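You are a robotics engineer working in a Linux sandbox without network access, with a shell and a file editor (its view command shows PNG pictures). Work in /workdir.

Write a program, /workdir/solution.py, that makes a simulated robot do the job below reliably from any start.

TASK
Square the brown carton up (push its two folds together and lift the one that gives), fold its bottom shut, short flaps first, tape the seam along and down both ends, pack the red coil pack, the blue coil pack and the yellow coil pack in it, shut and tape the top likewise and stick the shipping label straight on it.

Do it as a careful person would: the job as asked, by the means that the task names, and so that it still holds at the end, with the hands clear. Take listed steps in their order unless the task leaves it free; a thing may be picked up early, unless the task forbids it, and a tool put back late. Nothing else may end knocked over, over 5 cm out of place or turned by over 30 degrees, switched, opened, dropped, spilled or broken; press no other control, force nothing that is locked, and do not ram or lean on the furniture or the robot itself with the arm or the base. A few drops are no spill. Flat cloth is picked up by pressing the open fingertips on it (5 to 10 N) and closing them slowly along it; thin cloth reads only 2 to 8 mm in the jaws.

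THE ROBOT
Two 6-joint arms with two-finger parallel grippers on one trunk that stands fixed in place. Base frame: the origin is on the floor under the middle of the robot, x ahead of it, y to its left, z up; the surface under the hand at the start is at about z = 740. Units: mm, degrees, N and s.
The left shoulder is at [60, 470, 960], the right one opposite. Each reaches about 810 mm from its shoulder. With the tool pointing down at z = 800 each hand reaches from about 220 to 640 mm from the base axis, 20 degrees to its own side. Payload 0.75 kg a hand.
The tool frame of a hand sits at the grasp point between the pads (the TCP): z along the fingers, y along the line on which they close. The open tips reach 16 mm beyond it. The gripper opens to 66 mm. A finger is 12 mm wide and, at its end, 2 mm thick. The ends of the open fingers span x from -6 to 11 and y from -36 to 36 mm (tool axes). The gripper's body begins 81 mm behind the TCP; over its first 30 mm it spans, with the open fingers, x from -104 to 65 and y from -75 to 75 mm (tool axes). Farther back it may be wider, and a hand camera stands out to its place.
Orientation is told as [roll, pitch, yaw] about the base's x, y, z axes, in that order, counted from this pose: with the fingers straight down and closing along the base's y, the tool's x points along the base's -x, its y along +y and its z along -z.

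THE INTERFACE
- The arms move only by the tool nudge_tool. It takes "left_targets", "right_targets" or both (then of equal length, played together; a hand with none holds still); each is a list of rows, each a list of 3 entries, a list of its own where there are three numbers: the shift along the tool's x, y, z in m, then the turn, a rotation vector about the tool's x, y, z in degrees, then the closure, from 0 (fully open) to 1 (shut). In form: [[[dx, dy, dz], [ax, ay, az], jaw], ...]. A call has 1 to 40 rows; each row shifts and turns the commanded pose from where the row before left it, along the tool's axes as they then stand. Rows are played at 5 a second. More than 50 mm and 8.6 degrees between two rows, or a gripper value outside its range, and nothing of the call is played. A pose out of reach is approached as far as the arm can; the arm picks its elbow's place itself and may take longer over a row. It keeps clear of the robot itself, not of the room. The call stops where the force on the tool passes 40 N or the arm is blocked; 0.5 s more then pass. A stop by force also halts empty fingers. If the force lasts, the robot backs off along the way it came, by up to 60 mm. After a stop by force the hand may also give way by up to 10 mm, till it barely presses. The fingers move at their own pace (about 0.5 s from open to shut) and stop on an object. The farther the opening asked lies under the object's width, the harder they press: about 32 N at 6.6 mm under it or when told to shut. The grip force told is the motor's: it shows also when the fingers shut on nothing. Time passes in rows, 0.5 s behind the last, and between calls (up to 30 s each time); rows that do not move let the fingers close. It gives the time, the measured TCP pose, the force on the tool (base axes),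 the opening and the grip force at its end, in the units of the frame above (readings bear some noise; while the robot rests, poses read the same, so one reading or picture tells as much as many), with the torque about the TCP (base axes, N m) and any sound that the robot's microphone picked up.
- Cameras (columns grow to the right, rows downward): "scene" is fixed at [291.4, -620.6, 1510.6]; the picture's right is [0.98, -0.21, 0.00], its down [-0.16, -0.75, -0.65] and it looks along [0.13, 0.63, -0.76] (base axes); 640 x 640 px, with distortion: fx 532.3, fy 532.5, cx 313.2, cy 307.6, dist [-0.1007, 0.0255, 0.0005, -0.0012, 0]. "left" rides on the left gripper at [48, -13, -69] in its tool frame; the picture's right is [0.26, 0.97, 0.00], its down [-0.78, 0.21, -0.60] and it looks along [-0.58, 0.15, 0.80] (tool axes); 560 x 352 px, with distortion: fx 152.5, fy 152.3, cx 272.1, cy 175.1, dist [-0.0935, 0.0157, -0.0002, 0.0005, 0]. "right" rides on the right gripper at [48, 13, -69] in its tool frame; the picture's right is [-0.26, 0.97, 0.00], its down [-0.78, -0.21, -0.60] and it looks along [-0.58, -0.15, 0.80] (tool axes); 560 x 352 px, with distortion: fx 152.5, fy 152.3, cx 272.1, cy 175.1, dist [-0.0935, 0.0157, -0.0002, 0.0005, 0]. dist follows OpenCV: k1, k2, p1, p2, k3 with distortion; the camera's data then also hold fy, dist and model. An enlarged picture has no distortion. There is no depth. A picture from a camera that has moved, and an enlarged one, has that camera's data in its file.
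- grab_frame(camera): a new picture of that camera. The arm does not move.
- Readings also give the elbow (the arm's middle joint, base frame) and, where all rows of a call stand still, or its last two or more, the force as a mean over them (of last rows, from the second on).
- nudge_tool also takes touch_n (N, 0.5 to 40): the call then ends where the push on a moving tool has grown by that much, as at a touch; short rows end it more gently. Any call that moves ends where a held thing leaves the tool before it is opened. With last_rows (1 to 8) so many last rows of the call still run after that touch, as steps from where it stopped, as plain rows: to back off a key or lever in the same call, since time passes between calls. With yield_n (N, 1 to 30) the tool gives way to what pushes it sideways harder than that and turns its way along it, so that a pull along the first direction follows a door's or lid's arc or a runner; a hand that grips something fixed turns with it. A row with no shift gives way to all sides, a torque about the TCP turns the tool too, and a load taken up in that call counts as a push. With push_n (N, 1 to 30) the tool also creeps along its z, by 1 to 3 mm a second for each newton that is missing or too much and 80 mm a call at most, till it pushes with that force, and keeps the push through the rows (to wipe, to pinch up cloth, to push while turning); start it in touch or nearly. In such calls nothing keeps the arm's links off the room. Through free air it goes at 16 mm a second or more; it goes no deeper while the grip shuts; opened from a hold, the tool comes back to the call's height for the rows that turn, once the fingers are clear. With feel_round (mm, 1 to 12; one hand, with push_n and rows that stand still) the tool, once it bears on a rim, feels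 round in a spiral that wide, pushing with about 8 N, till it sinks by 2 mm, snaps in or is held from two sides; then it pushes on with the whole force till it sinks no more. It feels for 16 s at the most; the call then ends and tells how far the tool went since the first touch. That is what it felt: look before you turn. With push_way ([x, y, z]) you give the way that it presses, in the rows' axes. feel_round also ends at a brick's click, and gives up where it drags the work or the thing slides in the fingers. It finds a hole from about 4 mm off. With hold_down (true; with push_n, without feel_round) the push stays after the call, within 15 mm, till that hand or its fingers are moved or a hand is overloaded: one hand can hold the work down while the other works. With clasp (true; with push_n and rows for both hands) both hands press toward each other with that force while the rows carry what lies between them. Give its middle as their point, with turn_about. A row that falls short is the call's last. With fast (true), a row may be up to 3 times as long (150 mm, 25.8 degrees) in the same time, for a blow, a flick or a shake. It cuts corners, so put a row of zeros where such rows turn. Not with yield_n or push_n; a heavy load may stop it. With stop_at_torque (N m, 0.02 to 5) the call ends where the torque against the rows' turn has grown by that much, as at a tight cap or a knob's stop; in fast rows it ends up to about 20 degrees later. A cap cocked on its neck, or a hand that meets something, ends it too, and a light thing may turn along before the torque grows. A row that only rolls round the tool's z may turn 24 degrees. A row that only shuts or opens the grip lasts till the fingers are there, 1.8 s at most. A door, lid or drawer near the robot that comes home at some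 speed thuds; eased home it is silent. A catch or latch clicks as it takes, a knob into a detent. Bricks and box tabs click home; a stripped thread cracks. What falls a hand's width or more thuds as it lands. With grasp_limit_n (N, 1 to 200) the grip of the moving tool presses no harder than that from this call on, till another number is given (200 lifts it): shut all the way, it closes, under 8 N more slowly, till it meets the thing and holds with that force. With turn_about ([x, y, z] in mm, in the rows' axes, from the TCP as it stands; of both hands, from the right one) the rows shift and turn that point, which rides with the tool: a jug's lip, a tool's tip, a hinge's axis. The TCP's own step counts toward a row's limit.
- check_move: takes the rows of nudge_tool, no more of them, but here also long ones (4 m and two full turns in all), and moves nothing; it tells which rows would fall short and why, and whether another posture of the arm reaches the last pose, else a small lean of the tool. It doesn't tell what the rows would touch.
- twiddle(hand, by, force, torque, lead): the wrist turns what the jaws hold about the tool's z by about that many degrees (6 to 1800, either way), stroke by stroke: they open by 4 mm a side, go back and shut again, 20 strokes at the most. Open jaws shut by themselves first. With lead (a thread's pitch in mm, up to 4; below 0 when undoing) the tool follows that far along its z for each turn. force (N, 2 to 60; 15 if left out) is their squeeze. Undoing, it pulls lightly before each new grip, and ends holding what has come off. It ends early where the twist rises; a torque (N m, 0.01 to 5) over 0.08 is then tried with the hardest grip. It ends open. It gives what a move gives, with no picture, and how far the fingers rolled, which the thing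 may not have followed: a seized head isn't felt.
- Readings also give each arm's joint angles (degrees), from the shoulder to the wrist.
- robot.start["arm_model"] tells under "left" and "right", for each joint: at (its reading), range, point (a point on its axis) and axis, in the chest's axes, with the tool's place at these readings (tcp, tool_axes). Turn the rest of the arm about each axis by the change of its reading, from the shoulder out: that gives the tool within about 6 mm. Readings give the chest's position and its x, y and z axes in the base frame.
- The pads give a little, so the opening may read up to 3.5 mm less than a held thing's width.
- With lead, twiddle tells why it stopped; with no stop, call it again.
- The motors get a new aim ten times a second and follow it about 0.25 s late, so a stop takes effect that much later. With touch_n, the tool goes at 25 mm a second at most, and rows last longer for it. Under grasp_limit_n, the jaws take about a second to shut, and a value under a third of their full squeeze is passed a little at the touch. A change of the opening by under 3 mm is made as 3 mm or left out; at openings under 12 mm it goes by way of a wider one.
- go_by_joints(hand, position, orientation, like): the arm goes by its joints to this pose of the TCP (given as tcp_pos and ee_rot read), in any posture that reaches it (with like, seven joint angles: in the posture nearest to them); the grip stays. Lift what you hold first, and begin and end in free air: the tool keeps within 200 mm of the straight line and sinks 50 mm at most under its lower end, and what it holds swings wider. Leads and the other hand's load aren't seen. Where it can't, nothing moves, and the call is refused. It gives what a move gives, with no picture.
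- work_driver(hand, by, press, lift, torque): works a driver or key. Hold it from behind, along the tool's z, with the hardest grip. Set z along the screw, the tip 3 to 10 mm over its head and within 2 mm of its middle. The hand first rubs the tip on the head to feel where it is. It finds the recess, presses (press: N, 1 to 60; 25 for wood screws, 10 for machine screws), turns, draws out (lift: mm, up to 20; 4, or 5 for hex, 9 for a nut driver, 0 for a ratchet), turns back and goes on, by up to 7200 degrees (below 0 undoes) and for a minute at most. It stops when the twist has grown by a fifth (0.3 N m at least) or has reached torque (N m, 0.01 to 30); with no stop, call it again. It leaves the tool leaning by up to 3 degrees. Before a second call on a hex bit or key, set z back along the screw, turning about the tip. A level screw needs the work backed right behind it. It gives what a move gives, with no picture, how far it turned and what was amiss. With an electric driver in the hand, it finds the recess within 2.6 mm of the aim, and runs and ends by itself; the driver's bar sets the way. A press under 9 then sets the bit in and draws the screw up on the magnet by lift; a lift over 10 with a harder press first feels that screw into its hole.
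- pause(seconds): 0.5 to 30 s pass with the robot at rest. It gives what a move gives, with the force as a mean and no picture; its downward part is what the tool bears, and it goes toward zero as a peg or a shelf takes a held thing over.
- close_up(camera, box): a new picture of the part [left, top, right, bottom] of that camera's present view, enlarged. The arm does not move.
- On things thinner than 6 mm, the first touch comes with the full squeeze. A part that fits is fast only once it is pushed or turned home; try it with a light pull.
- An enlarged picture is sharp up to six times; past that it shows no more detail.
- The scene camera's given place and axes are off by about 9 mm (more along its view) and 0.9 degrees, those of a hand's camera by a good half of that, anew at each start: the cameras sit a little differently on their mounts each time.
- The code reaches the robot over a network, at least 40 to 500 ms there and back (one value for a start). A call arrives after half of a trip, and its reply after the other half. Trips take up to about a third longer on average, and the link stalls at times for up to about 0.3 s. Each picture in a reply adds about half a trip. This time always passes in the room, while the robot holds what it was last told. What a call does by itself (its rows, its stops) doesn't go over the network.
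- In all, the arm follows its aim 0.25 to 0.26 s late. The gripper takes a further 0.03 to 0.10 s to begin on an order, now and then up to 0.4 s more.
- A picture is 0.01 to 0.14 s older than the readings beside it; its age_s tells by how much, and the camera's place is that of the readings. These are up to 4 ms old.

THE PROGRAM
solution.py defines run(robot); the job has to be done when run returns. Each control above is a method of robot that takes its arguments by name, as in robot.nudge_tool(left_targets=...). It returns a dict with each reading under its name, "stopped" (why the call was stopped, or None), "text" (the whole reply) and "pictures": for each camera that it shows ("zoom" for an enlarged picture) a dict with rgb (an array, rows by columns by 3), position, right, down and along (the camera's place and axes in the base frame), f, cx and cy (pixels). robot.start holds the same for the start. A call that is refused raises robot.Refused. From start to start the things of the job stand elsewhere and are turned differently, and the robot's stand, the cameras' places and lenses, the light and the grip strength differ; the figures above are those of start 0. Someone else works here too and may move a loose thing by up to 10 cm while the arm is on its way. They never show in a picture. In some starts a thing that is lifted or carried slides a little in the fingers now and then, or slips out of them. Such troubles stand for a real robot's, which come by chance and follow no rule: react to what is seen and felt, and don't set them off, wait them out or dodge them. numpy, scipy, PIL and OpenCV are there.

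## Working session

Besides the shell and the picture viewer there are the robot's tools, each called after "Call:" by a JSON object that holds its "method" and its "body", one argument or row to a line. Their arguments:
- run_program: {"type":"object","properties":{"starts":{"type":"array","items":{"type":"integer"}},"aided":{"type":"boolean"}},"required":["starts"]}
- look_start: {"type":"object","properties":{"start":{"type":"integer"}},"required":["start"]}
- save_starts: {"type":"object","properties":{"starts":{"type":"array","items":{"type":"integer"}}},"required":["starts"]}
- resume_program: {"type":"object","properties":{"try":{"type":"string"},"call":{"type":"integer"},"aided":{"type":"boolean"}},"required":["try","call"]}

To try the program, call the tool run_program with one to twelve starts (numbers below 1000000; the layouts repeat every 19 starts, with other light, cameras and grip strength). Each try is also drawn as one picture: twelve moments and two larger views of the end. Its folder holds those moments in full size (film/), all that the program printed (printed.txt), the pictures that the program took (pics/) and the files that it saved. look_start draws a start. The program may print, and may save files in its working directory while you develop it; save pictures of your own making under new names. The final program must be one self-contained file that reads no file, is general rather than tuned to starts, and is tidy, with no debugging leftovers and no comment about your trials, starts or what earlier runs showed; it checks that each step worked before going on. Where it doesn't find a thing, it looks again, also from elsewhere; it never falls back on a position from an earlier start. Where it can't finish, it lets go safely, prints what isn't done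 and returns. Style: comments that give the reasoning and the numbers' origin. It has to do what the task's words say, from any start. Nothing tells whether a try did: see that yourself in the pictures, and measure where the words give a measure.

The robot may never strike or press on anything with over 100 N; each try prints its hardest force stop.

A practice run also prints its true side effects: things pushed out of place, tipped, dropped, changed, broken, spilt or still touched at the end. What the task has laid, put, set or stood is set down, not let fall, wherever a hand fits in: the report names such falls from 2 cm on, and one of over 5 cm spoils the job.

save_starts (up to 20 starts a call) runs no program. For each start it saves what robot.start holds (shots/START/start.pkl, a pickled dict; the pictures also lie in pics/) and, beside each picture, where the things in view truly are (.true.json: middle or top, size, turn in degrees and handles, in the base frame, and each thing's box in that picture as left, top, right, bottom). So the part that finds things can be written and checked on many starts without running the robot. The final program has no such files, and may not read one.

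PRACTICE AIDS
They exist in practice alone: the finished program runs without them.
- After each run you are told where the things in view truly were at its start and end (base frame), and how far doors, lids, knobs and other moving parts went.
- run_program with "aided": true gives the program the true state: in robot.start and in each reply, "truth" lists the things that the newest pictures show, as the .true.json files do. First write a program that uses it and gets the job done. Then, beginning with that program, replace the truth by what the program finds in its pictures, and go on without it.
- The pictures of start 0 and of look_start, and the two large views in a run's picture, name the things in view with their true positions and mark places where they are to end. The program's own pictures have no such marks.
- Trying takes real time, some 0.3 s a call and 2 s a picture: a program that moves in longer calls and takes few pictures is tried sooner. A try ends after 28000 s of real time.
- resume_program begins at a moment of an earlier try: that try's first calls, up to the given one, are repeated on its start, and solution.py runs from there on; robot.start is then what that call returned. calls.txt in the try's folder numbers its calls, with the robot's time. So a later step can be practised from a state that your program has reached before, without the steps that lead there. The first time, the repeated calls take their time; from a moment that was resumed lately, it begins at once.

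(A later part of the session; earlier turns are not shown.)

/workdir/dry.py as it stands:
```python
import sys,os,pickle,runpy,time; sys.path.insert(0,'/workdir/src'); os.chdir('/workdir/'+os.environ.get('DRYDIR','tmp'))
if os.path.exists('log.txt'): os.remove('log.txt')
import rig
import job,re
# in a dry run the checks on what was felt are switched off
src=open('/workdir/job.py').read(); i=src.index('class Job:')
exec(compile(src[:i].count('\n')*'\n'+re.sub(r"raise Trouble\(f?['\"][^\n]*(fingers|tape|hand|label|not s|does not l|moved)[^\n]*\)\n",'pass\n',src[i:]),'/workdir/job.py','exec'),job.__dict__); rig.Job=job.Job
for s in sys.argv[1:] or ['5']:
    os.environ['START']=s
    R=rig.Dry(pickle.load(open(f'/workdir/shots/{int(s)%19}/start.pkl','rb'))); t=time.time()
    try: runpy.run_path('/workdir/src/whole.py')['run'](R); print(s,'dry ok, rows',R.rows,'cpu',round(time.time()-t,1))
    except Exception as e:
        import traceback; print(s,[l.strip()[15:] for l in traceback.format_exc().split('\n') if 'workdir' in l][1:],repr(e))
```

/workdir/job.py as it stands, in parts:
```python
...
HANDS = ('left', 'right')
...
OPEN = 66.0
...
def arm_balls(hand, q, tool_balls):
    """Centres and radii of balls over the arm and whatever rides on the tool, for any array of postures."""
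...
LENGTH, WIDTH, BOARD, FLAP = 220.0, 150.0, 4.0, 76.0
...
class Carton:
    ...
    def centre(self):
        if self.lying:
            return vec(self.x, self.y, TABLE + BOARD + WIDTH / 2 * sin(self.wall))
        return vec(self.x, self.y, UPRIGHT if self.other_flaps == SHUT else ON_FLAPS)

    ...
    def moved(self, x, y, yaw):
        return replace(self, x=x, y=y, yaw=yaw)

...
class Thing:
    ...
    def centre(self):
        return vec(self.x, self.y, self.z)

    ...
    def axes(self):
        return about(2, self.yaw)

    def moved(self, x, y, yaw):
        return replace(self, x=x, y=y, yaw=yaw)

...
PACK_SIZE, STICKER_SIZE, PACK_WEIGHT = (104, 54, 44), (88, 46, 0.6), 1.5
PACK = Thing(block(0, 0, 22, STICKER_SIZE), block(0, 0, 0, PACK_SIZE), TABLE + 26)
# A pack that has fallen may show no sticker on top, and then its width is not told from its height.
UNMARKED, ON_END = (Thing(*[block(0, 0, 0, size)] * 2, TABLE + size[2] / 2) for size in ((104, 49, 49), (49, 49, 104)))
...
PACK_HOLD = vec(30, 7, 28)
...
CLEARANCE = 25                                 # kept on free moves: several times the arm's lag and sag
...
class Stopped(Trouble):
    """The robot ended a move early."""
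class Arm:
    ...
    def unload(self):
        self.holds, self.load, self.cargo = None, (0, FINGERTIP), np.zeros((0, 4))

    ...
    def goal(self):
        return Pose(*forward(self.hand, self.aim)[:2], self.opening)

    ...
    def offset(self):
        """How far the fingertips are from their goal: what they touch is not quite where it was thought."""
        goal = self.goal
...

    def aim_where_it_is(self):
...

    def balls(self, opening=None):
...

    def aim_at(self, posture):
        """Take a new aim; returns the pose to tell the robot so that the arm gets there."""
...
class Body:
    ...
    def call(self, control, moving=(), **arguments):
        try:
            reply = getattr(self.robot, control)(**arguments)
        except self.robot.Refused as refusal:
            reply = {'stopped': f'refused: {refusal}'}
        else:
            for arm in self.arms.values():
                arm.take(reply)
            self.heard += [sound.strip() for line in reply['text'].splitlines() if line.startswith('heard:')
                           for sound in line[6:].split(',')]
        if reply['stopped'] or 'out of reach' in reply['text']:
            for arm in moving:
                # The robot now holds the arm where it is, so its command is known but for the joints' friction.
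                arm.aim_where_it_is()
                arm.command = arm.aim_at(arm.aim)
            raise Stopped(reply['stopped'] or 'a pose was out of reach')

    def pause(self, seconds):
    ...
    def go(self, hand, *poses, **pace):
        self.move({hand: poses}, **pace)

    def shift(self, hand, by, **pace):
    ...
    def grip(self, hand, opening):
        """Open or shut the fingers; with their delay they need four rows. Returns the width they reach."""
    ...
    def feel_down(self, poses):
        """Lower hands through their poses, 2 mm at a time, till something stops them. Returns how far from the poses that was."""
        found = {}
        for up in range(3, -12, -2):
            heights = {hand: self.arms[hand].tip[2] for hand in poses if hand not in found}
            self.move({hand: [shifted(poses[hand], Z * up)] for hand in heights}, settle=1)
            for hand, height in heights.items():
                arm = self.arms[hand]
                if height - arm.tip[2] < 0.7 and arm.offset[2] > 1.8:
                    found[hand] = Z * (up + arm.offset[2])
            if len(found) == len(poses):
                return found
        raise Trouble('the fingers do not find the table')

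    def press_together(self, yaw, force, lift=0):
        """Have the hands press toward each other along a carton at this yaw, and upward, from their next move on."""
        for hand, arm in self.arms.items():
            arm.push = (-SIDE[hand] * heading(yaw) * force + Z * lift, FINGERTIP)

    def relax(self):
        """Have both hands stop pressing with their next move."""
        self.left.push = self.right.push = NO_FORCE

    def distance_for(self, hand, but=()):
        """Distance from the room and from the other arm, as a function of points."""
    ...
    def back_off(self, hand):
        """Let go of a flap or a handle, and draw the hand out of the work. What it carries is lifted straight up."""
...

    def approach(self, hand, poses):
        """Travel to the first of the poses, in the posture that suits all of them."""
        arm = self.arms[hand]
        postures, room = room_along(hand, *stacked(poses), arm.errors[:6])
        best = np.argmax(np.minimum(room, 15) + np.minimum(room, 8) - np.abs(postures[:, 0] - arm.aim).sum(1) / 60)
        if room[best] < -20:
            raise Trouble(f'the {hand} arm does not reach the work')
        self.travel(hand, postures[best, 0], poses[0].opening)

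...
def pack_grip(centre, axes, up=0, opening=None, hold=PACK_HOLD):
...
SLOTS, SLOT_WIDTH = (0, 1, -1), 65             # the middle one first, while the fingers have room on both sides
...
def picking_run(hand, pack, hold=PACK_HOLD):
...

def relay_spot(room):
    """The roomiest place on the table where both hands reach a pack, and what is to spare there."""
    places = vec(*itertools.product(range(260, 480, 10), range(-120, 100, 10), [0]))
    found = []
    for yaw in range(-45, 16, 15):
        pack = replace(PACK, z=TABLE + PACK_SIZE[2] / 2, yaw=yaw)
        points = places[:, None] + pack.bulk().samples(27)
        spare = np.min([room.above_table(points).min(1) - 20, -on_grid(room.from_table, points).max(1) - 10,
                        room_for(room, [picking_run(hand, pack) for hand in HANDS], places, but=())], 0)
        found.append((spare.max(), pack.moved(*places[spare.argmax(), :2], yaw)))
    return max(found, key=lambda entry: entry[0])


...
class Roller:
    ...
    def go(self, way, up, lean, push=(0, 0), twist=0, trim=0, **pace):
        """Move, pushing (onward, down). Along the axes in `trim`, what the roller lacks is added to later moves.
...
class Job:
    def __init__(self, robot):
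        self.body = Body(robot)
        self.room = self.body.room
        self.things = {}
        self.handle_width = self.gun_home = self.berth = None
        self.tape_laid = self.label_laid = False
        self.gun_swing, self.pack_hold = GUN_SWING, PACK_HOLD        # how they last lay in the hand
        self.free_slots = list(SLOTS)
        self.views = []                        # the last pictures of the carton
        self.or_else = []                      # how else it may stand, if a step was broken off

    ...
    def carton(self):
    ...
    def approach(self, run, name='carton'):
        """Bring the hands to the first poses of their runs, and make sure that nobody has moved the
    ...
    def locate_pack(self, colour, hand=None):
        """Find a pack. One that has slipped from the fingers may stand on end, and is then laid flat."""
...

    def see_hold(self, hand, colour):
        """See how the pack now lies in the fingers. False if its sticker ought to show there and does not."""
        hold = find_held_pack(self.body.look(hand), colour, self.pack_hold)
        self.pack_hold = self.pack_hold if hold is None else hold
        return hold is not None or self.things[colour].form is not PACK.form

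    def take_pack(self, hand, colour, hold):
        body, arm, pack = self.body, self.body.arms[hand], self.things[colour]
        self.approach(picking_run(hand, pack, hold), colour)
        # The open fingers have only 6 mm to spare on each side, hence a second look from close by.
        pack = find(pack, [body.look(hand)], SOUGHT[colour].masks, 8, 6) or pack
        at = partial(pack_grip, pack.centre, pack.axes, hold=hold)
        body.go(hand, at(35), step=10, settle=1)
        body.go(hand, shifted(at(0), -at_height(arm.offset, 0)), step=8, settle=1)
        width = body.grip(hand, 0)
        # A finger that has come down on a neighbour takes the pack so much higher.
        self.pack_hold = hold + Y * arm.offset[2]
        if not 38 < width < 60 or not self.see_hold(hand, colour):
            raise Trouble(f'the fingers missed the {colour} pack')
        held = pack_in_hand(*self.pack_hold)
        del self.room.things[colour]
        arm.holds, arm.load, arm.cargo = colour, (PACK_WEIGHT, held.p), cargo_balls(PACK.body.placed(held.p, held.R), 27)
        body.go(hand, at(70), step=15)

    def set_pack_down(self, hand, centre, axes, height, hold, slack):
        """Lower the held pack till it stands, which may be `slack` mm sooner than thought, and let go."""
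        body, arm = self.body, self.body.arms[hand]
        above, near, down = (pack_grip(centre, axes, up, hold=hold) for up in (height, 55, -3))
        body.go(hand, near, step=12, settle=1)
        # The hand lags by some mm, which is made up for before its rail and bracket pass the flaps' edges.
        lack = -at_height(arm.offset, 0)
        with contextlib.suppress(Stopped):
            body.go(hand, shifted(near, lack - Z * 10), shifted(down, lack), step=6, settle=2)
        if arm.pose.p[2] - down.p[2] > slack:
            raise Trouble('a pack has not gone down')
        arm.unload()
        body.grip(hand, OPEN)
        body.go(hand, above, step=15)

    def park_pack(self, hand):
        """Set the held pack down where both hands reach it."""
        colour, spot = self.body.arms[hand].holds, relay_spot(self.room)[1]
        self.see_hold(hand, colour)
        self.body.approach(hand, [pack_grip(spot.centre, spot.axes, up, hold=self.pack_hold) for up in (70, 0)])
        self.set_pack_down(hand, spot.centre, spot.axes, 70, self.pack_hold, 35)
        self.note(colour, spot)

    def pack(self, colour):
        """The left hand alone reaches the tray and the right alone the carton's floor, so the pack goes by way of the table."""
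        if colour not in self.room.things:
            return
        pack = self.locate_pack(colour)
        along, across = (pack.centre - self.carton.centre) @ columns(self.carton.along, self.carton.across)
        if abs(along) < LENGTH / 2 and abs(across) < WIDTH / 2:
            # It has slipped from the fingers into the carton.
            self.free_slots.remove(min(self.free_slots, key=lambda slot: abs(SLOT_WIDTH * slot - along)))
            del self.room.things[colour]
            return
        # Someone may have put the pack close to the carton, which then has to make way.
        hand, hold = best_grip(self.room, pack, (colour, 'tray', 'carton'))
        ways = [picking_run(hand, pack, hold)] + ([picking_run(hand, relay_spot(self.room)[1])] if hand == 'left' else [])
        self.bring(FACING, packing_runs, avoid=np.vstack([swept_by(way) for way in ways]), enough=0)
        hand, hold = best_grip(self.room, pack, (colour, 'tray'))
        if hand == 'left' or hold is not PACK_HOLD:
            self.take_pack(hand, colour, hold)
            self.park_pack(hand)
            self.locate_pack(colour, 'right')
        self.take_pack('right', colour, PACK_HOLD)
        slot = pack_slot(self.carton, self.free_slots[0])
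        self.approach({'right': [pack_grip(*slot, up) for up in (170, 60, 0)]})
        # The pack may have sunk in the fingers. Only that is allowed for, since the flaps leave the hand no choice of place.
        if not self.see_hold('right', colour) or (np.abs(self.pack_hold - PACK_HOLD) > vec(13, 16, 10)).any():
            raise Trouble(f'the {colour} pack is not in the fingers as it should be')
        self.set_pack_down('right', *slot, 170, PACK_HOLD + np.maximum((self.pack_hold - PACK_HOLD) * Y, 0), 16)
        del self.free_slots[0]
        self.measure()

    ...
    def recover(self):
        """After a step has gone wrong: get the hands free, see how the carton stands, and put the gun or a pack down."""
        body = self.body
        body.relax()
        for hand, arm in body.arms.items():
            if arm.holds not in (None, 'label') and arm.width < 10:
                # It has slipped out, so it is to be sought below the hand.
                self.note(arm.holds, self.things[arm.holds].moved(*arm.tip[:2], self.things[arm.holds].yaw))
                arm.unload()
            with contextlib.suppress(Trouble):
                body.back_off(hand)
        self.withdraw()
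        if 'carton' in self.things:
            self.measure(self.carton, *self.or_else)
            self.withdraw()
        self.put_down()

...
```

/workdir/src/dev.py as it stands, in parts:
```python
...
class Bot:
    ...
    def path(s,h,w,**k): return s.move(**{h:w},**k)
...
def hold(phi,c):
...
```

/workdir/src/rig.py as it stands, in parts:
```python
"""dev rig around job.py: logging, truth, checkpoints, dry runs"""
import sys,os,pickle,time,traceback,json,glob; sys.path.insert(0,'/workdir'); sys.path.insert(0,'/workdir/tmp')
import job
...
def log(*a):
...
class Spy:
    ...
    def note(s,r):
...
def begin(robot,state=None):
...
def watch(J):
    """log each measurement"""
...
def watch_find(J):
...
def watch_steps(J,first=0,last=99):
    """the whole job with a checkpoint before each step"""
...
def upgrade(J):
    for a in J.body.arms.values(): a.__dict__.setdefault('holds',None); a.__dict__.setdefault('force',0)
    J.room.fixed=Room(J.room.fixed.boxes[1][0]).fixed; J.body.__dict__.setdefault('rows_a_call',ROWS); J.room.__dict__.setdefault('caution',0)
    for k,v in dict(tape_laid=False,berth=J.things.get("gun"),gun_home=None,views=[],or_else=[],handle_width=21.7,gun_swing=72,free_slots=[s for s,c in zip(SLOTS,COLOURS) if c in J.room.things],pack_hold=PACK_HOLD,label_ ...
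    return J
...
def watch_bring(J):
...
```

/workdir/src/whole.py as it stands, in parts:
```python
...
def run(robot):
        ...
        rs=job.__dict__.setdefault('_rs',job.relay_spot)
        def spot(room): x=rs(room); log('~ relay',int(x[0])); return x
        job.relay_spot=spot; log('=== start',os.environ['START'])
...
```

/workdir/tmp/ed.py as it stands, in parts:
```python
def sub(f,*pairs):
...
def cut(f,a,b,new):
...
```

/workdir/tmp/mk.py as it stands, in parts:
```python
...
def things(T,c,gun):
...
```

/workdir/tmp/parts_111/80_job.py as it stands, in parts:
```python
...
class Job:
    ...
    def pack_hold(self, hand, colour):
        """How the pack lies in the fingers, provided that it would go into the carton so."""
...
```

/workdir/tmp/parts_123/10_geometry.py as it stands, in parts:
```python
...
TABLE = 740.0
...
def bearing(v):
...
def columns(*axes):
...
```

```bash
cd /workdir && cat > tmp/e2.py <<'E'
import sys; sys.path.insert(0,'/workdir/tmp')
from ed import *
sub('30_',("# A pack that has fallen may show","PACK_ON_TABLE = replace(PACK, z=TABLE + PACK_SIZE[2] / 2)\n# A pack that has fallen may show"))
sub('60_',("""            for arm in moving:
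                # The robot now holds the arm where it is, so its command is known but for the joints' friction.
                arm.aim_where_it_is()
                arm.command = arm.aim_at(arm.aim)
""","""            for arm in moving:
                # After a stop the robot holds the arm where it is, so its command is known but for the joints' friction.
                # After a row that fell short it is not known.
                arm.aim_where_it_is()
                arm.command = arm.aim_at(arm.aim) if reply['stopped'] else None
"""))
cut('60_','        arm = self.arms[hand]\n        for again in range(3):','    def approach(self','''        arm = self.arms[hand]
        arm.aim_where_it_is()
        pinching = not arm.holds
        for up in (70, 45, 45, 45):
            points, radii = arm_balls(hand, arm.aim, arm.balls())
            if (self.distance_for(hand)(points) - radii).min() > CLEARANCE:
                break
            with contextlib.suppress(Trouble):
                if pinching:
                    self.grip(hand, min(arm.width + 24, OPEN))
                    pinching = False
                    self.shift(hand, Z * 10 - arm.goal.R[:, 2] * 45, step=10)
                self.shift(hand, Z * up, step=15)
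        arm.command = None

''')
sub('70_',('''def relay_spot(room):
    """The roomiest place on the table where both hands reach a pack, and what is to spare there."""''',
'''def relay_spot(room, hand='left', hold=PACK_HOLD):
    """The roomiest place on the table for a hand to leave a pack and the right one to take it, and what is to spare there."""'''),
("pack = replace(PACK, z=TABLE + PACK_SIZE[2] / 2, yaw=yaw)","pack = replace(PACK_ON_TABLE, yaw=yaw)"),
("[picking_run(hand, pack) for hand in HANDS], places","[picking_run(hand, pack, hold), picking_run('right', pack)], places"))
sub('80_',("        self.free_slots = list(SLOTS)","        self.free_slots, self.packed = list(SLOTS), set()"),
("""            with contextlib.suppress(Trouble):
                body.back_off(hand)
""","""            body.back_off(hand)
"""),
("""        width = body.grip(hand, 0)
        # A finger that has come down on a neighbour takes the pack so much higher.
        self.pack_hold = hold + Y * arm.offset[2]
        if not 38 < width < 60 or not self.see_hold(hand, colour):
""","""        # A finger that stops short stands on the pack; or, by one that has fallen, on its neighbour, and takes it so much higher.
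        self.pack_hold = hold + Y * arm.offset[2]
        astride = arm.offset[2] < 10 or pack.form is not PACK.form
        if not (astride and 38 < body.grip(hand, 0) < 60 and self.see_hold(hand, colour) and abs(self.pack_hold[0] - hold[0]) < 13):
"""),
("""        arm.unload()
        body.grip(hand, OPEN)
""","""        self.note_pack(arm.holds, PACK_ON_TABLE.moved(*centre[:2], bearing(axes[:, 0])))
        arm.unload()
        body.grip(hand, OPEN)
"""),
('''        """Set the held pack down where both hands reach it."""
        colour, spot = self.body.arms[hand].holds, relay_spot(self.room)[1]
        self.see_hold(hand, colour)
''','''        """Set the held pack down where the right hand reaches it."""
        self.see_hold(hand, self.body.arms[hand].holds)
        spot = relay_spot(self.room, hand, self.pack_hold)[1]
'''),
("""70, self.pack_hold, 35)
        self.note(colour, spot)
""","""70, self.pack_hold, 35)
"""),
("        del self.free_slots[0]\n",""),
("    def see_hold(self",'''    def note_pack(self, colour, pack):
        """Take note of where a pack lies. In the carton it takes up the nearest free slot."""
        along, across = (self.note(colour, pack).centre - self.carton.centre) @ columns(self.carton.along, self.carton.across)
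        if abs(along) < LENGTH / 2 and abs(across) < WIDTH / 2:
            self.free_slots.remove(min(self.free_slots, key=lambda slot: abs(SLOT_WIDTH * slot - along)))
            self.packed.add(colour)
            del self.room.things[colour]

    def see_hold(self'''))
cut('80_',"        if colour not in self.room.things:\n","        # Someone may have put the pack close",'''        if colour not in self.packed:
            self.note_pack(colour, self.locate_pack(colour))    # it may have slipped from the fingers into the carton
        if colour in self.packed:
            return
        pack = self.things[colour]
''')
E
python3 tmp/e2.py && ./build.sh && sed -i "s/gun_swing=72,/gun_swing=72,packed={c for c in COLOURS if c not in J.room.things},/" src/rig.py && sed -i "s/def spot(room): x=rs(room)/def spot(*a): x=rs(*a)/" src/whole.py && grep -n 'def bearing' -A3 parts/10_geometry.py; grep -h TROUBLE runs/11[0-9]_*/log.txt runs/12[34]_*/log.txt | sed -E "s/^\[[0-9]+\] TROUBLE //; s/; the commanded.*measured one//; s/ \[.*//; s/in row [0-9]+ //; s/(red|blue|yellow) pack/pack/g; s/ at 4.*//" | sort | uniq -c | sort -rn | cut -c1-150; grep -l 'square the carton up' runs/1[012]*/log.txt | cut -d/ -f2 | tr '\n' ' '
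```

```text
53:def bearing(v):
54-    return math.degrees(math.atan2(v[1], v[0]))
55-
56-
      8 pack the pack: the pack is not in the fingers as it should be
      8 fold the bottom's short flaps: a short flap is not creased
      5 stick the label on: stopped (right hand): the force on the tool passed its limit
      5 square the carton up: the fingers are not on the folds
      5 put the gun back: the gun is not to be seen
      5 pack the pack: the fingers missed the pack
      5 pack the pack: stopped (right hand): the held thing left the tool
      4 tape the top: stopped (right hand): the force on the tool passed its limit
      4 tape the top: a pose was out of reach
      4 pack the pack: the red is not to be seen
      3 square the carton up: the fingers slipped off the fold
      3 pack the pack: stopped (left hand): the held thing left the tool
      3 fold the top's long flaps: stopped (right hand): the force on the tool passed its limit
      2 tape the top: the right arm cannot follow its path
      2 tape the top: stopped (right hand): the held thing left the tool
      2 tape the bottom: stopped (right hand): the held thing left the tool
      2 square the carton up: stopped (right hand): the force on the tool passed its limit
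      2 pack the pack: the red has been moved
      2 pack the pack: stopped (right hand): the force on the tool passed its limit
      2 pack the pack: stopped (left hand): the force on the tool passed its limit
      2 pack the pack: a pack has not gone down
      2 fold the top's short flaps: stopped (right hand): the force on the tool passed its limit
      2 fold the top's long flaps: the left arm does not reach the work
      1 tape the top: the fingers missed their place on the gun's handle
      1 tape the top: stopped (left hand): the force on the tool passed its limit
      1 tape the bottom: the tape does not cover the seam and both ends
      1 tape the bottom: stopped (right hand): the force on the tool passed its limit
      1 stand it upright: stopped (left hand): the force on the tool passed its limit
      1 square the carton up: stopped (left hand): the force on the tool passed its limit
      1 put the gun back: the fingers missed their place on the gun's handle
      1 put the gun back: a pose was out of reach
      1 pack the pack: the blue has been moved
      1 lay it on its side: a pose was out of reach
      1 fold the top's short flaps: the left arm does not reach the work
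      1 fold the top's short flaps: a short flap is not creased
      1 fold the top's short flaps: a pose was out of reach
105_start1009 110_start2028 111_start3006 111_start3011 117_start5030 124_start7016 124_start7025 
```

```bash
cd /workdir && cat > solution.py <<'E'
import sys; sys.path.insert(0,'/workdir/src')
from rig import *
def run(robot):
    J=begin(robot,'/workdir/runs/124_start7014/state_s11.pkl'); upgrade(J); watch(J); watch_find(J); watch_bring(J); s=J.body.robot
    spd=job.Job.set_pack_down; done=[]
    def drop(j,hand,centre,axes,height,hold,slack):
        if height==170 and not done:
            done.append(1); j.body.go(hand,pack_grip(centre,axes,110,hold=hold),step=12); j.body.grip(hand,OPEN); j.body.grip(hand,0); raise Stopped('test drop')
        spd(j,hand,centre,axes,height,hold,slack)
    job.Job.set_pack_down=drop
    watch_steps(J,11,12); log(J.packed,J.free_slots,list(J.room.things))
E
```

```text
(no output)
```

Call:
{"method": "resume_program", "body": {
  "try": "124_start7014",
  "call": 473
}}

```text
start 7014: the program ran to its end; ended at 1377 s after 193 calls; force stops 0; side effects: order pack yellow was dropped, not set down; yellow coil pack was let fall 12 cm into its place; picture: runs/126_start7014/film.png
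truly, at the start (base frame, mm): red coil pack middle [395.0, 283.0, 766.0], turned -102.0 degrees; brown carton inside top [404.0, -73.0, 818.0], turned -113.0 degrees; blue coil pack middle [375.0, 197.0, 766.0], turned -104.0 degrees; yellow coil pack middle [354.0, 112.0, 766.0], turned -101.0 degrees; shipping label middle [590.0, -368.0, 815.0], turned -100.0 degrees; brown carton back bottom flap middle [305.0, -194.0, 751.0], turned to 0.0 degrees (shut 90.0, open 0.0); brown carton front bottom flap middle [363.0, -56.0, 742.0], turned to 0.0 degrees (shut 90.0, open 0.0); brown carton back wall middle [387.0, -229.0, 751.0], turned to 178.0 degrees (shut 90.0, open 0.0); brown carton left bottom flap middle [381.0, -25.0, 748.0], turned to 0.0 degrees (shut 90.0, open 0.0); brown carton right bottom flap middle [295.0, -228.0, 744.0], turned to -0.0 degrees (shut 90.0, open 0.0); grey pack tray middle [375.0, 197.0, 747.0], turned -103.0 degrees; brown carton left wall middle [459.0, -58.0, 748.0], turned to 2.0 degrees (shut 90.0, open 0.0); brown carton right wall middle [374.0, -261.0, 744.0], turned to 2.0 degrees (shut 90.0, open 0.0); brown carton back top flap middle [469.0, -263.0, 751.0], turned to 0.0 degrees (shut 90.0, open 0.0); brown carton front top flap middle [527.0, -125.0, 742.0], turned to 0.0 degrees (shut 90.0, open 0.0); brown carton left top flap middle [537.0, -91.0, 748.0], turned to 0.0 degrees (shut 90.0, open 0.0)
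truly, at the end (base frame, mm): brown carton middle [511.0, -168.0, 792.0], turned -79.0 degrees; red coil pack middle [443.0, -177.0, 766.0], turned -82.0 degrees; brown carton inside top [435.0, -183.0, 748.0], turned -79.0 degrees; blue coil pack middle [457.0, -244.0, 769.0], turned -81.0 degrees; yellow coil pack middle [441.0, -121.0, 769.0], turned -83.0 degrees; shipping label middle [590.0, -368.0, 815.0], turned -100.0 degrees; brown carton right top flap middle [457.0, -293.0, 877.0], turned to -0.0 degrees (shut 90.0, open 0.0); brown carton back top flap middle [361.0, -197.0, 881.0], turned to 1.1 degrees (shut 90.0, open 0.0); brown carton front top flap middle [511.0, -168.0, 881.0], turned to -0.3 degrees (shut 90.0, open 0.0); brown carton right wall middle [456.0, -293.0, 792.0], turned to 90.0 degrees (shut 90.0, open 0.0); brown carton back wall middle [360.0, -197.0, 792.0], turned to 90.0 degrees (shut 90.0, open 0.0); brown carton left top flap middle [414.0, -73.0, 877.0], turned to 0.3 degrees (shut 90.0, open 0.0); brown carton right bottom flap middle [449.0, -255.0, 745.0], turned to 89.7 degrees (shut 90.0, open 0.0); grey pack tray middle [375.0, 197.0, 747.0], turned -103.0 degrees; brown carton back bottom flap middle [397.0, -190.0, 742.0], turned to 90.0 degrees (shut 90.0, open 0.0); blue work shirt middle [626.0, 288.0, 784.0], its own corners (two of the hem, then the upper outer ends) [[533.0, 280.0, 743.0], [636.0, 305.0, 742.0], [545.0, 164.0, 752.0], [558.0, 347.0, 741.0]], the middle of its top edge [734.0, 256.0, 745.0], 12% lying open
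truly, parts that move: brown carton back bottom flap turns from 90 (shut) to 0 (open) degrees: 0 at the start, 0 to 90 on the way, 90 at the end; brown carton front bottom flap turns from 90 (shut) to 0 (open) degrees: 0 at the start, 0 to 90.1 on the way, 90.1 at the end; brown carton back wall turns from 90 (shut) to 0 (open) degrees: 178 at the start, 90 to 178 on the way, 90 at the end; brown carton left bottom flap turns from 90 (shut) to 0 (open) degrees: 0 at the start, 0 to 89.8 on the way, 89.7 at the end; brown carton right bottom flap turns from 90 (shut) to 0 (open) degrees: -0 at the start, -0 to 89.8 on the way, 89.7 at the end; brown carton left wall turns from 90 (shut) to 0 (open) degrees: 2 at the start, 2 to 90 on the way, 90 at the end; brown carton right wall turns from 90 (shut) to 0 (open) degrees: 2 at the start, 2 to 90 on the way, 90 at the end; brown carton back top flap turns from 90 (shut) to 0 (open) degrees: 0 at the start, 0 to 1.1 on the way, 1.1 at the end
pack the yellow pack: the fingers missed the yellow pack
pack the yellow pack: test drop
pack the yellow pack: the yellow pack is not to be seen
pack the yellow pack: the yellow pack is not to be seen
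pack the yellow pack: the yellow pack is not to be seen
```

```bash
cd /workdir && cat runs/126_start7014/log.txt | cut -c1-220
```

```text
[476] find yellow coil pack 130 (352,116,-12) 
~ pack  12
[481] find yellow coil pack 8 (354,116,-11) 
[485] hold yellow [32.  7. 28.]
[487] hold yellow [32.  7. 28.]
[495] find yellow coil pack 130 (317,19,-14) 
[500] find yellow coil pack 8 (319,19,-15) 
[502] TROUBLE pack the yellow pack: the fingers missed the yellow pack ['pack2331', 'take_pack2286']
[502] recover
[515] seen (426.1,-148.6) -79.9 w91 f[ 3 -1 -2  2] 0.97 d [-0. -0.] 
[520] find yellow coil pack 130 (379,25,-14) 
[537] seen (434.8,-180.2) -79.5 w91 f[2 1 2 1] 0.98 d [-1. -2.] 
~ pack 435,-180,-79 11
[543] find yellow coil pack 8 (381,22,-14) 
[547] hold yellow [33.  7. 27.]
[553] hold yellow [33.  7. 27.]
[556] TROUBLE pack the yellow pack: test drop ['pack2337']
[556] recover
[566] seen (436.3,-180.2) -79.4 w90 f[1 1 0 2] 0.92 d [ 1. -0.] 
[571] find yellow coil pack 130 None 
[576] find yellow coil pack 200 None 
[581] find yellow coil pack 200 None 
[586] find yellow coil pack 200 None 
[586] find label coil pack 8 None 
[586] TROUBLE pack the yellow pack: the yellow pack is not to be seen ['pack2318', 'locate_pack2251', 'locate1796']
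[586] recover
[598] seen (435.6,-180.0) -79.2 w90 f[2 1 0 2] 0.96 d [-1.  0.] 
[603] find yellow coil pack 130 None 
[608] find yellow coil pack 200 None 
[613] find yellow coil pack 200 None 
[618] find yellow coil pack 200 None 
[618] find label coil pack 8 None 
[618] TROUBLE pack the yellow pack: the yellow pack is not to be seen ['pack2318', 'locate_pack2251', 'locate1796']
[618] recover
[630] seen (435.5,-179.5) -79.2 w90 f[ 2  0 -3  2] 0.94 d [-0.  1.] 
[635] find yellow coil pack 130 None 
[640] find yellow coil pack 200 None 
[645] find yellow coil pack 200 None 
[650] find yellow coil pack 200 None 
[650] find label coil pack 8 None 
[650] TROUBLE pack the yellow pack: the yellow pack is not to be seen ['pack2318', 'locate_pack2251', 'locate1796']
GAVE UP pack the yellow pack
[650] recover
[662] seen (435.6,-180.1) -79.2 w90 f[ 2  0 -3  2] 0.95 d [ 0. -1.] 
{'blue', 'red'} [-1] ['carton', 'label', 'tray', 'gun', 'yellow']
```

```bash
cd /workdir && ls parts && wc -l parts/*.py && cat build.sh && cat dryall.sh
```

```text
10_geometry.py
20_arm.py
30_shapes.py
40_seeing.py
50_room.py
60_motion.py
70_poses.py
75_roller.py
80_job.py
   148 parts/10_geometry.py
   127 parts/20_arm.py
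   154 parts/30_shapes.py
   331 parts/40_seeing.py
   126 parts/50_room.py
   322 parts/60_motion.py
   443 parts/70_poses.py
    93 parts/75_roller.py
   735 parts/80_job.py
  2479 total
#!/bin/bash
cd /workdir; cat parts/*.py > job.py; python3 -m pyflakes job.py 2>/dev/null; python3 -c "import job"
#!/bin/bash
# dryall.sh STARTS : dry runs of the whole job, two at a time
cd /workdir; ./build.sh
printf "%s\n" "$@" | timeout 3000 xargs -P2 -I{} sh -c 'mkdir -p tmp/dry{}; DRYDIR=tmp/dry{} OMP_NUM_THREADS=1 OPENBLAS_NUM_THREADS=1 python3 dry.py {} | cut -c1-300 > tmp/dry{}/out.txt'
for s in "$@"; do echo "$((s%19)) $(cat tmp/dry$s/out.txt | sed 's/dry ok, //' | tr '\n' ' ') $(grep -v "^## check\|tape \[\|recover\|GAVE\|===" tmp/dry$s/log.txt | sed 's/^~ //;s/  / /' | uniq | cut -c1-200 | paste -sd'|' | cut -c1-420)"; done
```

```bash
cd /workdir && grep -n "def \|^class " parts/80_job.py
```

```text
13:def title(name):
17:class Job:
18:    def __init__(self, robot):
30:    def carton(self):
33:    def note(self, name, thing):
38:    def locate(self, name, near, span, turn, views=(), hand=None):
55:    def calibration_views(self, hand, target):
73:    def stand_back(self, hand):
78:    def survey(self):
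108:    def measure(self, *expected):
126:    def approach(self, run, name='carton'):
140:    def grip_gun(self):
154:    def release_gun(self, gun):
161:    def slide_gun(self, target):
166:    def move_gun_aside(self):
170:    def place_flat_carton(self):
172:        def runs(carton):
189:    def square(self):
202:        def at_folds(left, right):
236:    def tumble(self, tumble, after):
262:    def stand_bottom_up(self):
269:    def true_up(self, stand, wall):
282:    def set_for_folding(self):
299:    def crease(self):
315:    def pinch_flap(self, hand, angle):
321:    def bend_flap(self, hand, start, end, force):
329:    def fold(self):
361:    def slide(self, *stops):
378:    def bring(self, yaws, runs_for, cargo=(), avoid=NO_BALLS, enough=10):
390:    def weigh_gun(self):
400:    def take_gun(self):
417:    def put_gun(self):
429:    def tape(self):
458:    def looks_sealed(self):
467:    def seal(self):
480:    def return_gun(self):
487:    def lay_on_side(self):
494:    def stand_upright(self):
503:    def locate_pack(self, colour, hand=None):
516:    def note_pack(self, colour, pack):
524:    def see_hold(self, hand, colour):
530:    def take_pack(self, hand, colour, hold):
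548:    def set_pack_down(self, hand, centre, axes, height, hold, slack):
564:    def park_pack(self, hand):
571:    def pack(self, colour):
598:    def set_for_labelling(self, avoid=NO_BALLS):
604:    def take_label(self):
618:    def lay_label(self, place):
635:    def press_label(self):
649:    def stick_label(self):
664:    def withdraw(self):
668:    def recover(self):
684:    def put_down(self):
691:    def put_label_back(self):
696:    def attempt(self, what, step):
709:    def give_up(self):
715:    def steps(self):
716:        def shutting(end):
727:def run(robot):
```

```bash
cd /workdir && sed -n 1,140p parts/80_job.py
```

```text
# ----------------------------------------------------------------------------------- the job

# Each thing in the middle of the part of the table where the search for it begins, the masks that
# it is known by, and the hand on whose side it lies.
Sought = namedtuple('Sought', 'thing masks hand')
SOUGHT = {'gun': Sought(GUN.moved(400, -560, -90), gun_masks, 'right'),
          'label': Sought(LABEL.moved(600, -290, 0), label_masks, 'right'),
          **{colour: Sought(PACK.moved(390, 220, 0), partial(pack_masks, colour=colour), 'left') for colour in COLOURS},
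          'tray': Sought(TRAY, tray_masks, 'left')}
TRIES = 5


def title(name):
    return f'{name} pack' if name in COLOURS else name


class Job:
    def __init__(self, robot):
        self.body = Body(robot)
        self.room = self.body.room
        self.things = {}
        self.handle_width = self.gun_home = self.berth = None
        self.tape_laid = self.label_laid = False
        self.gun_swing, self.pack_hold = GUN_SWING, PACK_HOLD        # how they last lay in the hand
        self.free_slots, self.packed = list(SLOTS), set()
        self.views = []                        # the last pictures of the carton
        self.or_else = []                      # how else it may stand, if a step was broken off

    @property
    def carton(self):
        return self.things['carton']

    def note(self, name, thing):
        self.things[name] = thing
        self.room.things[name] = thing.bulk()
        return thing

    def locate(self, name, near, span, turn, views=(), hand=None):
        """Find a thing within `span` mm and `turn` degrees of `near`: in the given views, else from above,
        else from other sides and farther round."""
        masks, hand = SOUGHT[name].masks, hand or SOUGHT[name].hand
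        thing, looks = find(near, views, masks, span, turn) if views else None, []
        for distance, least, side in ((280, 0, None), (300, 20, 180), (360, 20, 90), (360, 20, 270)):
            if thing is None:
                self.stand_back(OTHER[hand])
                looks.append(self.body.look_at(hand, near.shape(), distance, range(least, 55, 15), side, self.carton.shape()))
                thing = find(near, looks[-1:], masks, span, turn)
                span, turn = max(span, 200), max(turn, 60)
        if thing is None and name in COLOURS:
            thing = find_fallen_pack(near, looks, name)
        if thing is None:
            raise Trouble(f'the {title(name)} is not to be seen')
        return self.note(name, thing)

    def calibration_views(self, hand, target):
        """Seven pictures of the target from postures that differ as much as they can."""
        body = self.body
        postures = body.viewpoints(hand, target, 340, (10, 20, 30, 40))[0]
        postures = postures[(postures[:, 4] > 0) & (np.abs(postures[:, [3, 5]]).max(1) < 125)]
        if len(postures) < 7:
            raise Trouble(f'the {hand} camera cannot get round the carton')
        chosen = [body.arms[hand].aim]
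        for _ in range(7):
            gaps = np.linalg.norm((postures[:, None] - chosen) * vec(2, 2, 2, 1, 1.5, 0.7), axis=2)
            chosen.append(postures[gaps.min(1).argmax()])
        views, waiting = [], chosen[1:]
        while waiting:
            waiting.sort(key=lambda q: np.abs(q - body.arms[hand].aim).sum())
            body.travel(hand, waiting.pop(0))
            views.append(body.look(hand))
        return views

    def stand_back(self, hand):
        """Raise a hand on its own side, looking down on that side of the table."""
        over_table = Pose(vec(400, -330 * SIDE[hand], 1060), FINGERS_DOWN)
        self.body.approach(hand, [gun_raised(self.things['gun'], 55, 120) if self.body.arms[hand].holds == 'gun' else over_table])

    def survey(self):
        """Learn the robot's errors on the flat carton, then find the other things and the free table."""
        body = self.body
        views = [body.view(camera, picture) for camera, picture in body.robot.start['pictures'].items()]
        self.stand_back('right')
        for _ in range(3):
            scores = [view.mask('card') - 2.0 * view.mask('table') for view in views]
            carton = search(Carton(420, -170, -90, wall=2), views, scores, 220, 50)[0]
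            views = []
            for hand in HANDS:
                views += self.calibration_views(hand, carton.point(-120 if hand == 'left' else 40, 0, 0))
                self.stand_back(hand)
                views.append(body.look(hand))
            views.append(body.look('scene'))
            errors, carton, agreement = calibrate(views, carton)
            if np.mean(np.greater(agreement, 50)) > 0.85:
                break
            # The carton was moved meanwhile, or is not where it was thought to be.
            views = [body.look(camera) for camera in (*HANDS, 'scene')]
        else:
            raise Trouble('the flat carton is not to be seen')
        body.adopt(errors)
        self.note('carton', carton)
        for name in ('gun', 'label', *COLOURS):
            thing, _, hand = SOUGHT[name]
            self.locate(name, thing, 240, 45, [view for view in views if view.camera in (hand, 'scene')])
        packs = np.mean([(pack.x, pack.y, pack.yaw) for pack in map(self.things.get, COLOURS)], 0)
        self.locate('tray', TRAY.moved(*packs), 60, 10, [view for view in views if view.camera != 'right'])
        self.room.map_table(views)

    def measure(self, *expected):
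        """Look at the carton from above and from both ends, and take note of its place and its hinges' angles.
        Of several ways that it is expected to stand, the one counts that fits best."""
        body, expected = self.body, expected or [self.carton]
        self.room.things['carton'] = sum((carton.bulk() for carton in expected), Boxes())
        free = [hand for hand, arm in body.arms.items() if not arm.holds]
        shape, yaw = expected[0].shape(), expected[0].yaw
        for span, aside, enough in ((0, 20, 0.75), (130, -20, 0.68), (200, 50, 0.6)):
            self.views = [body.look_at(free[-1], shape, 390, (0, 12, 24)),
                          body.look_at(free[-1], shape, 390, (35, 45, 55), yaw - aside),
                          body.look_at(free[0], shape, 390, (25, 35, 45, 55), yaw + 180 + aside)]
            fits = [find_carton(carton, self.views, self.room, reach) for carton in expected for reach in {0, span}]
            found, share = max(fits, key=lambda fit: fit[1])
            if share > enough:
                self.or_else = []
                return self.note('carton', found)
        raise Trouble('the carton does not look as it should')

    def approach(self, run, name='carton'):
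        """Bring the hands to the first poses of their runs, and make sure that nobody has moved the
        thing meanwhile: then a camera would see the table where it is thought to be."""
        for hand in set(HANDS) - set(run):
            self.stand_back(hand)
        for hand, poses in run.items():
            self.body.approach(hand, poses)
        points = self.things[name].shape().samples(25)
        for view in map(self.body.look, (*run, 'scene')):
            if view.read(ndimage.binary_erosion(view.mask('table'), iterations=4), points).mean() > 0.05:
                raise Trouble(f'the {title(name)} has been moved')

    # ------------------------------------------------------------------------ squaring it up

    def grip_gun(self):
```

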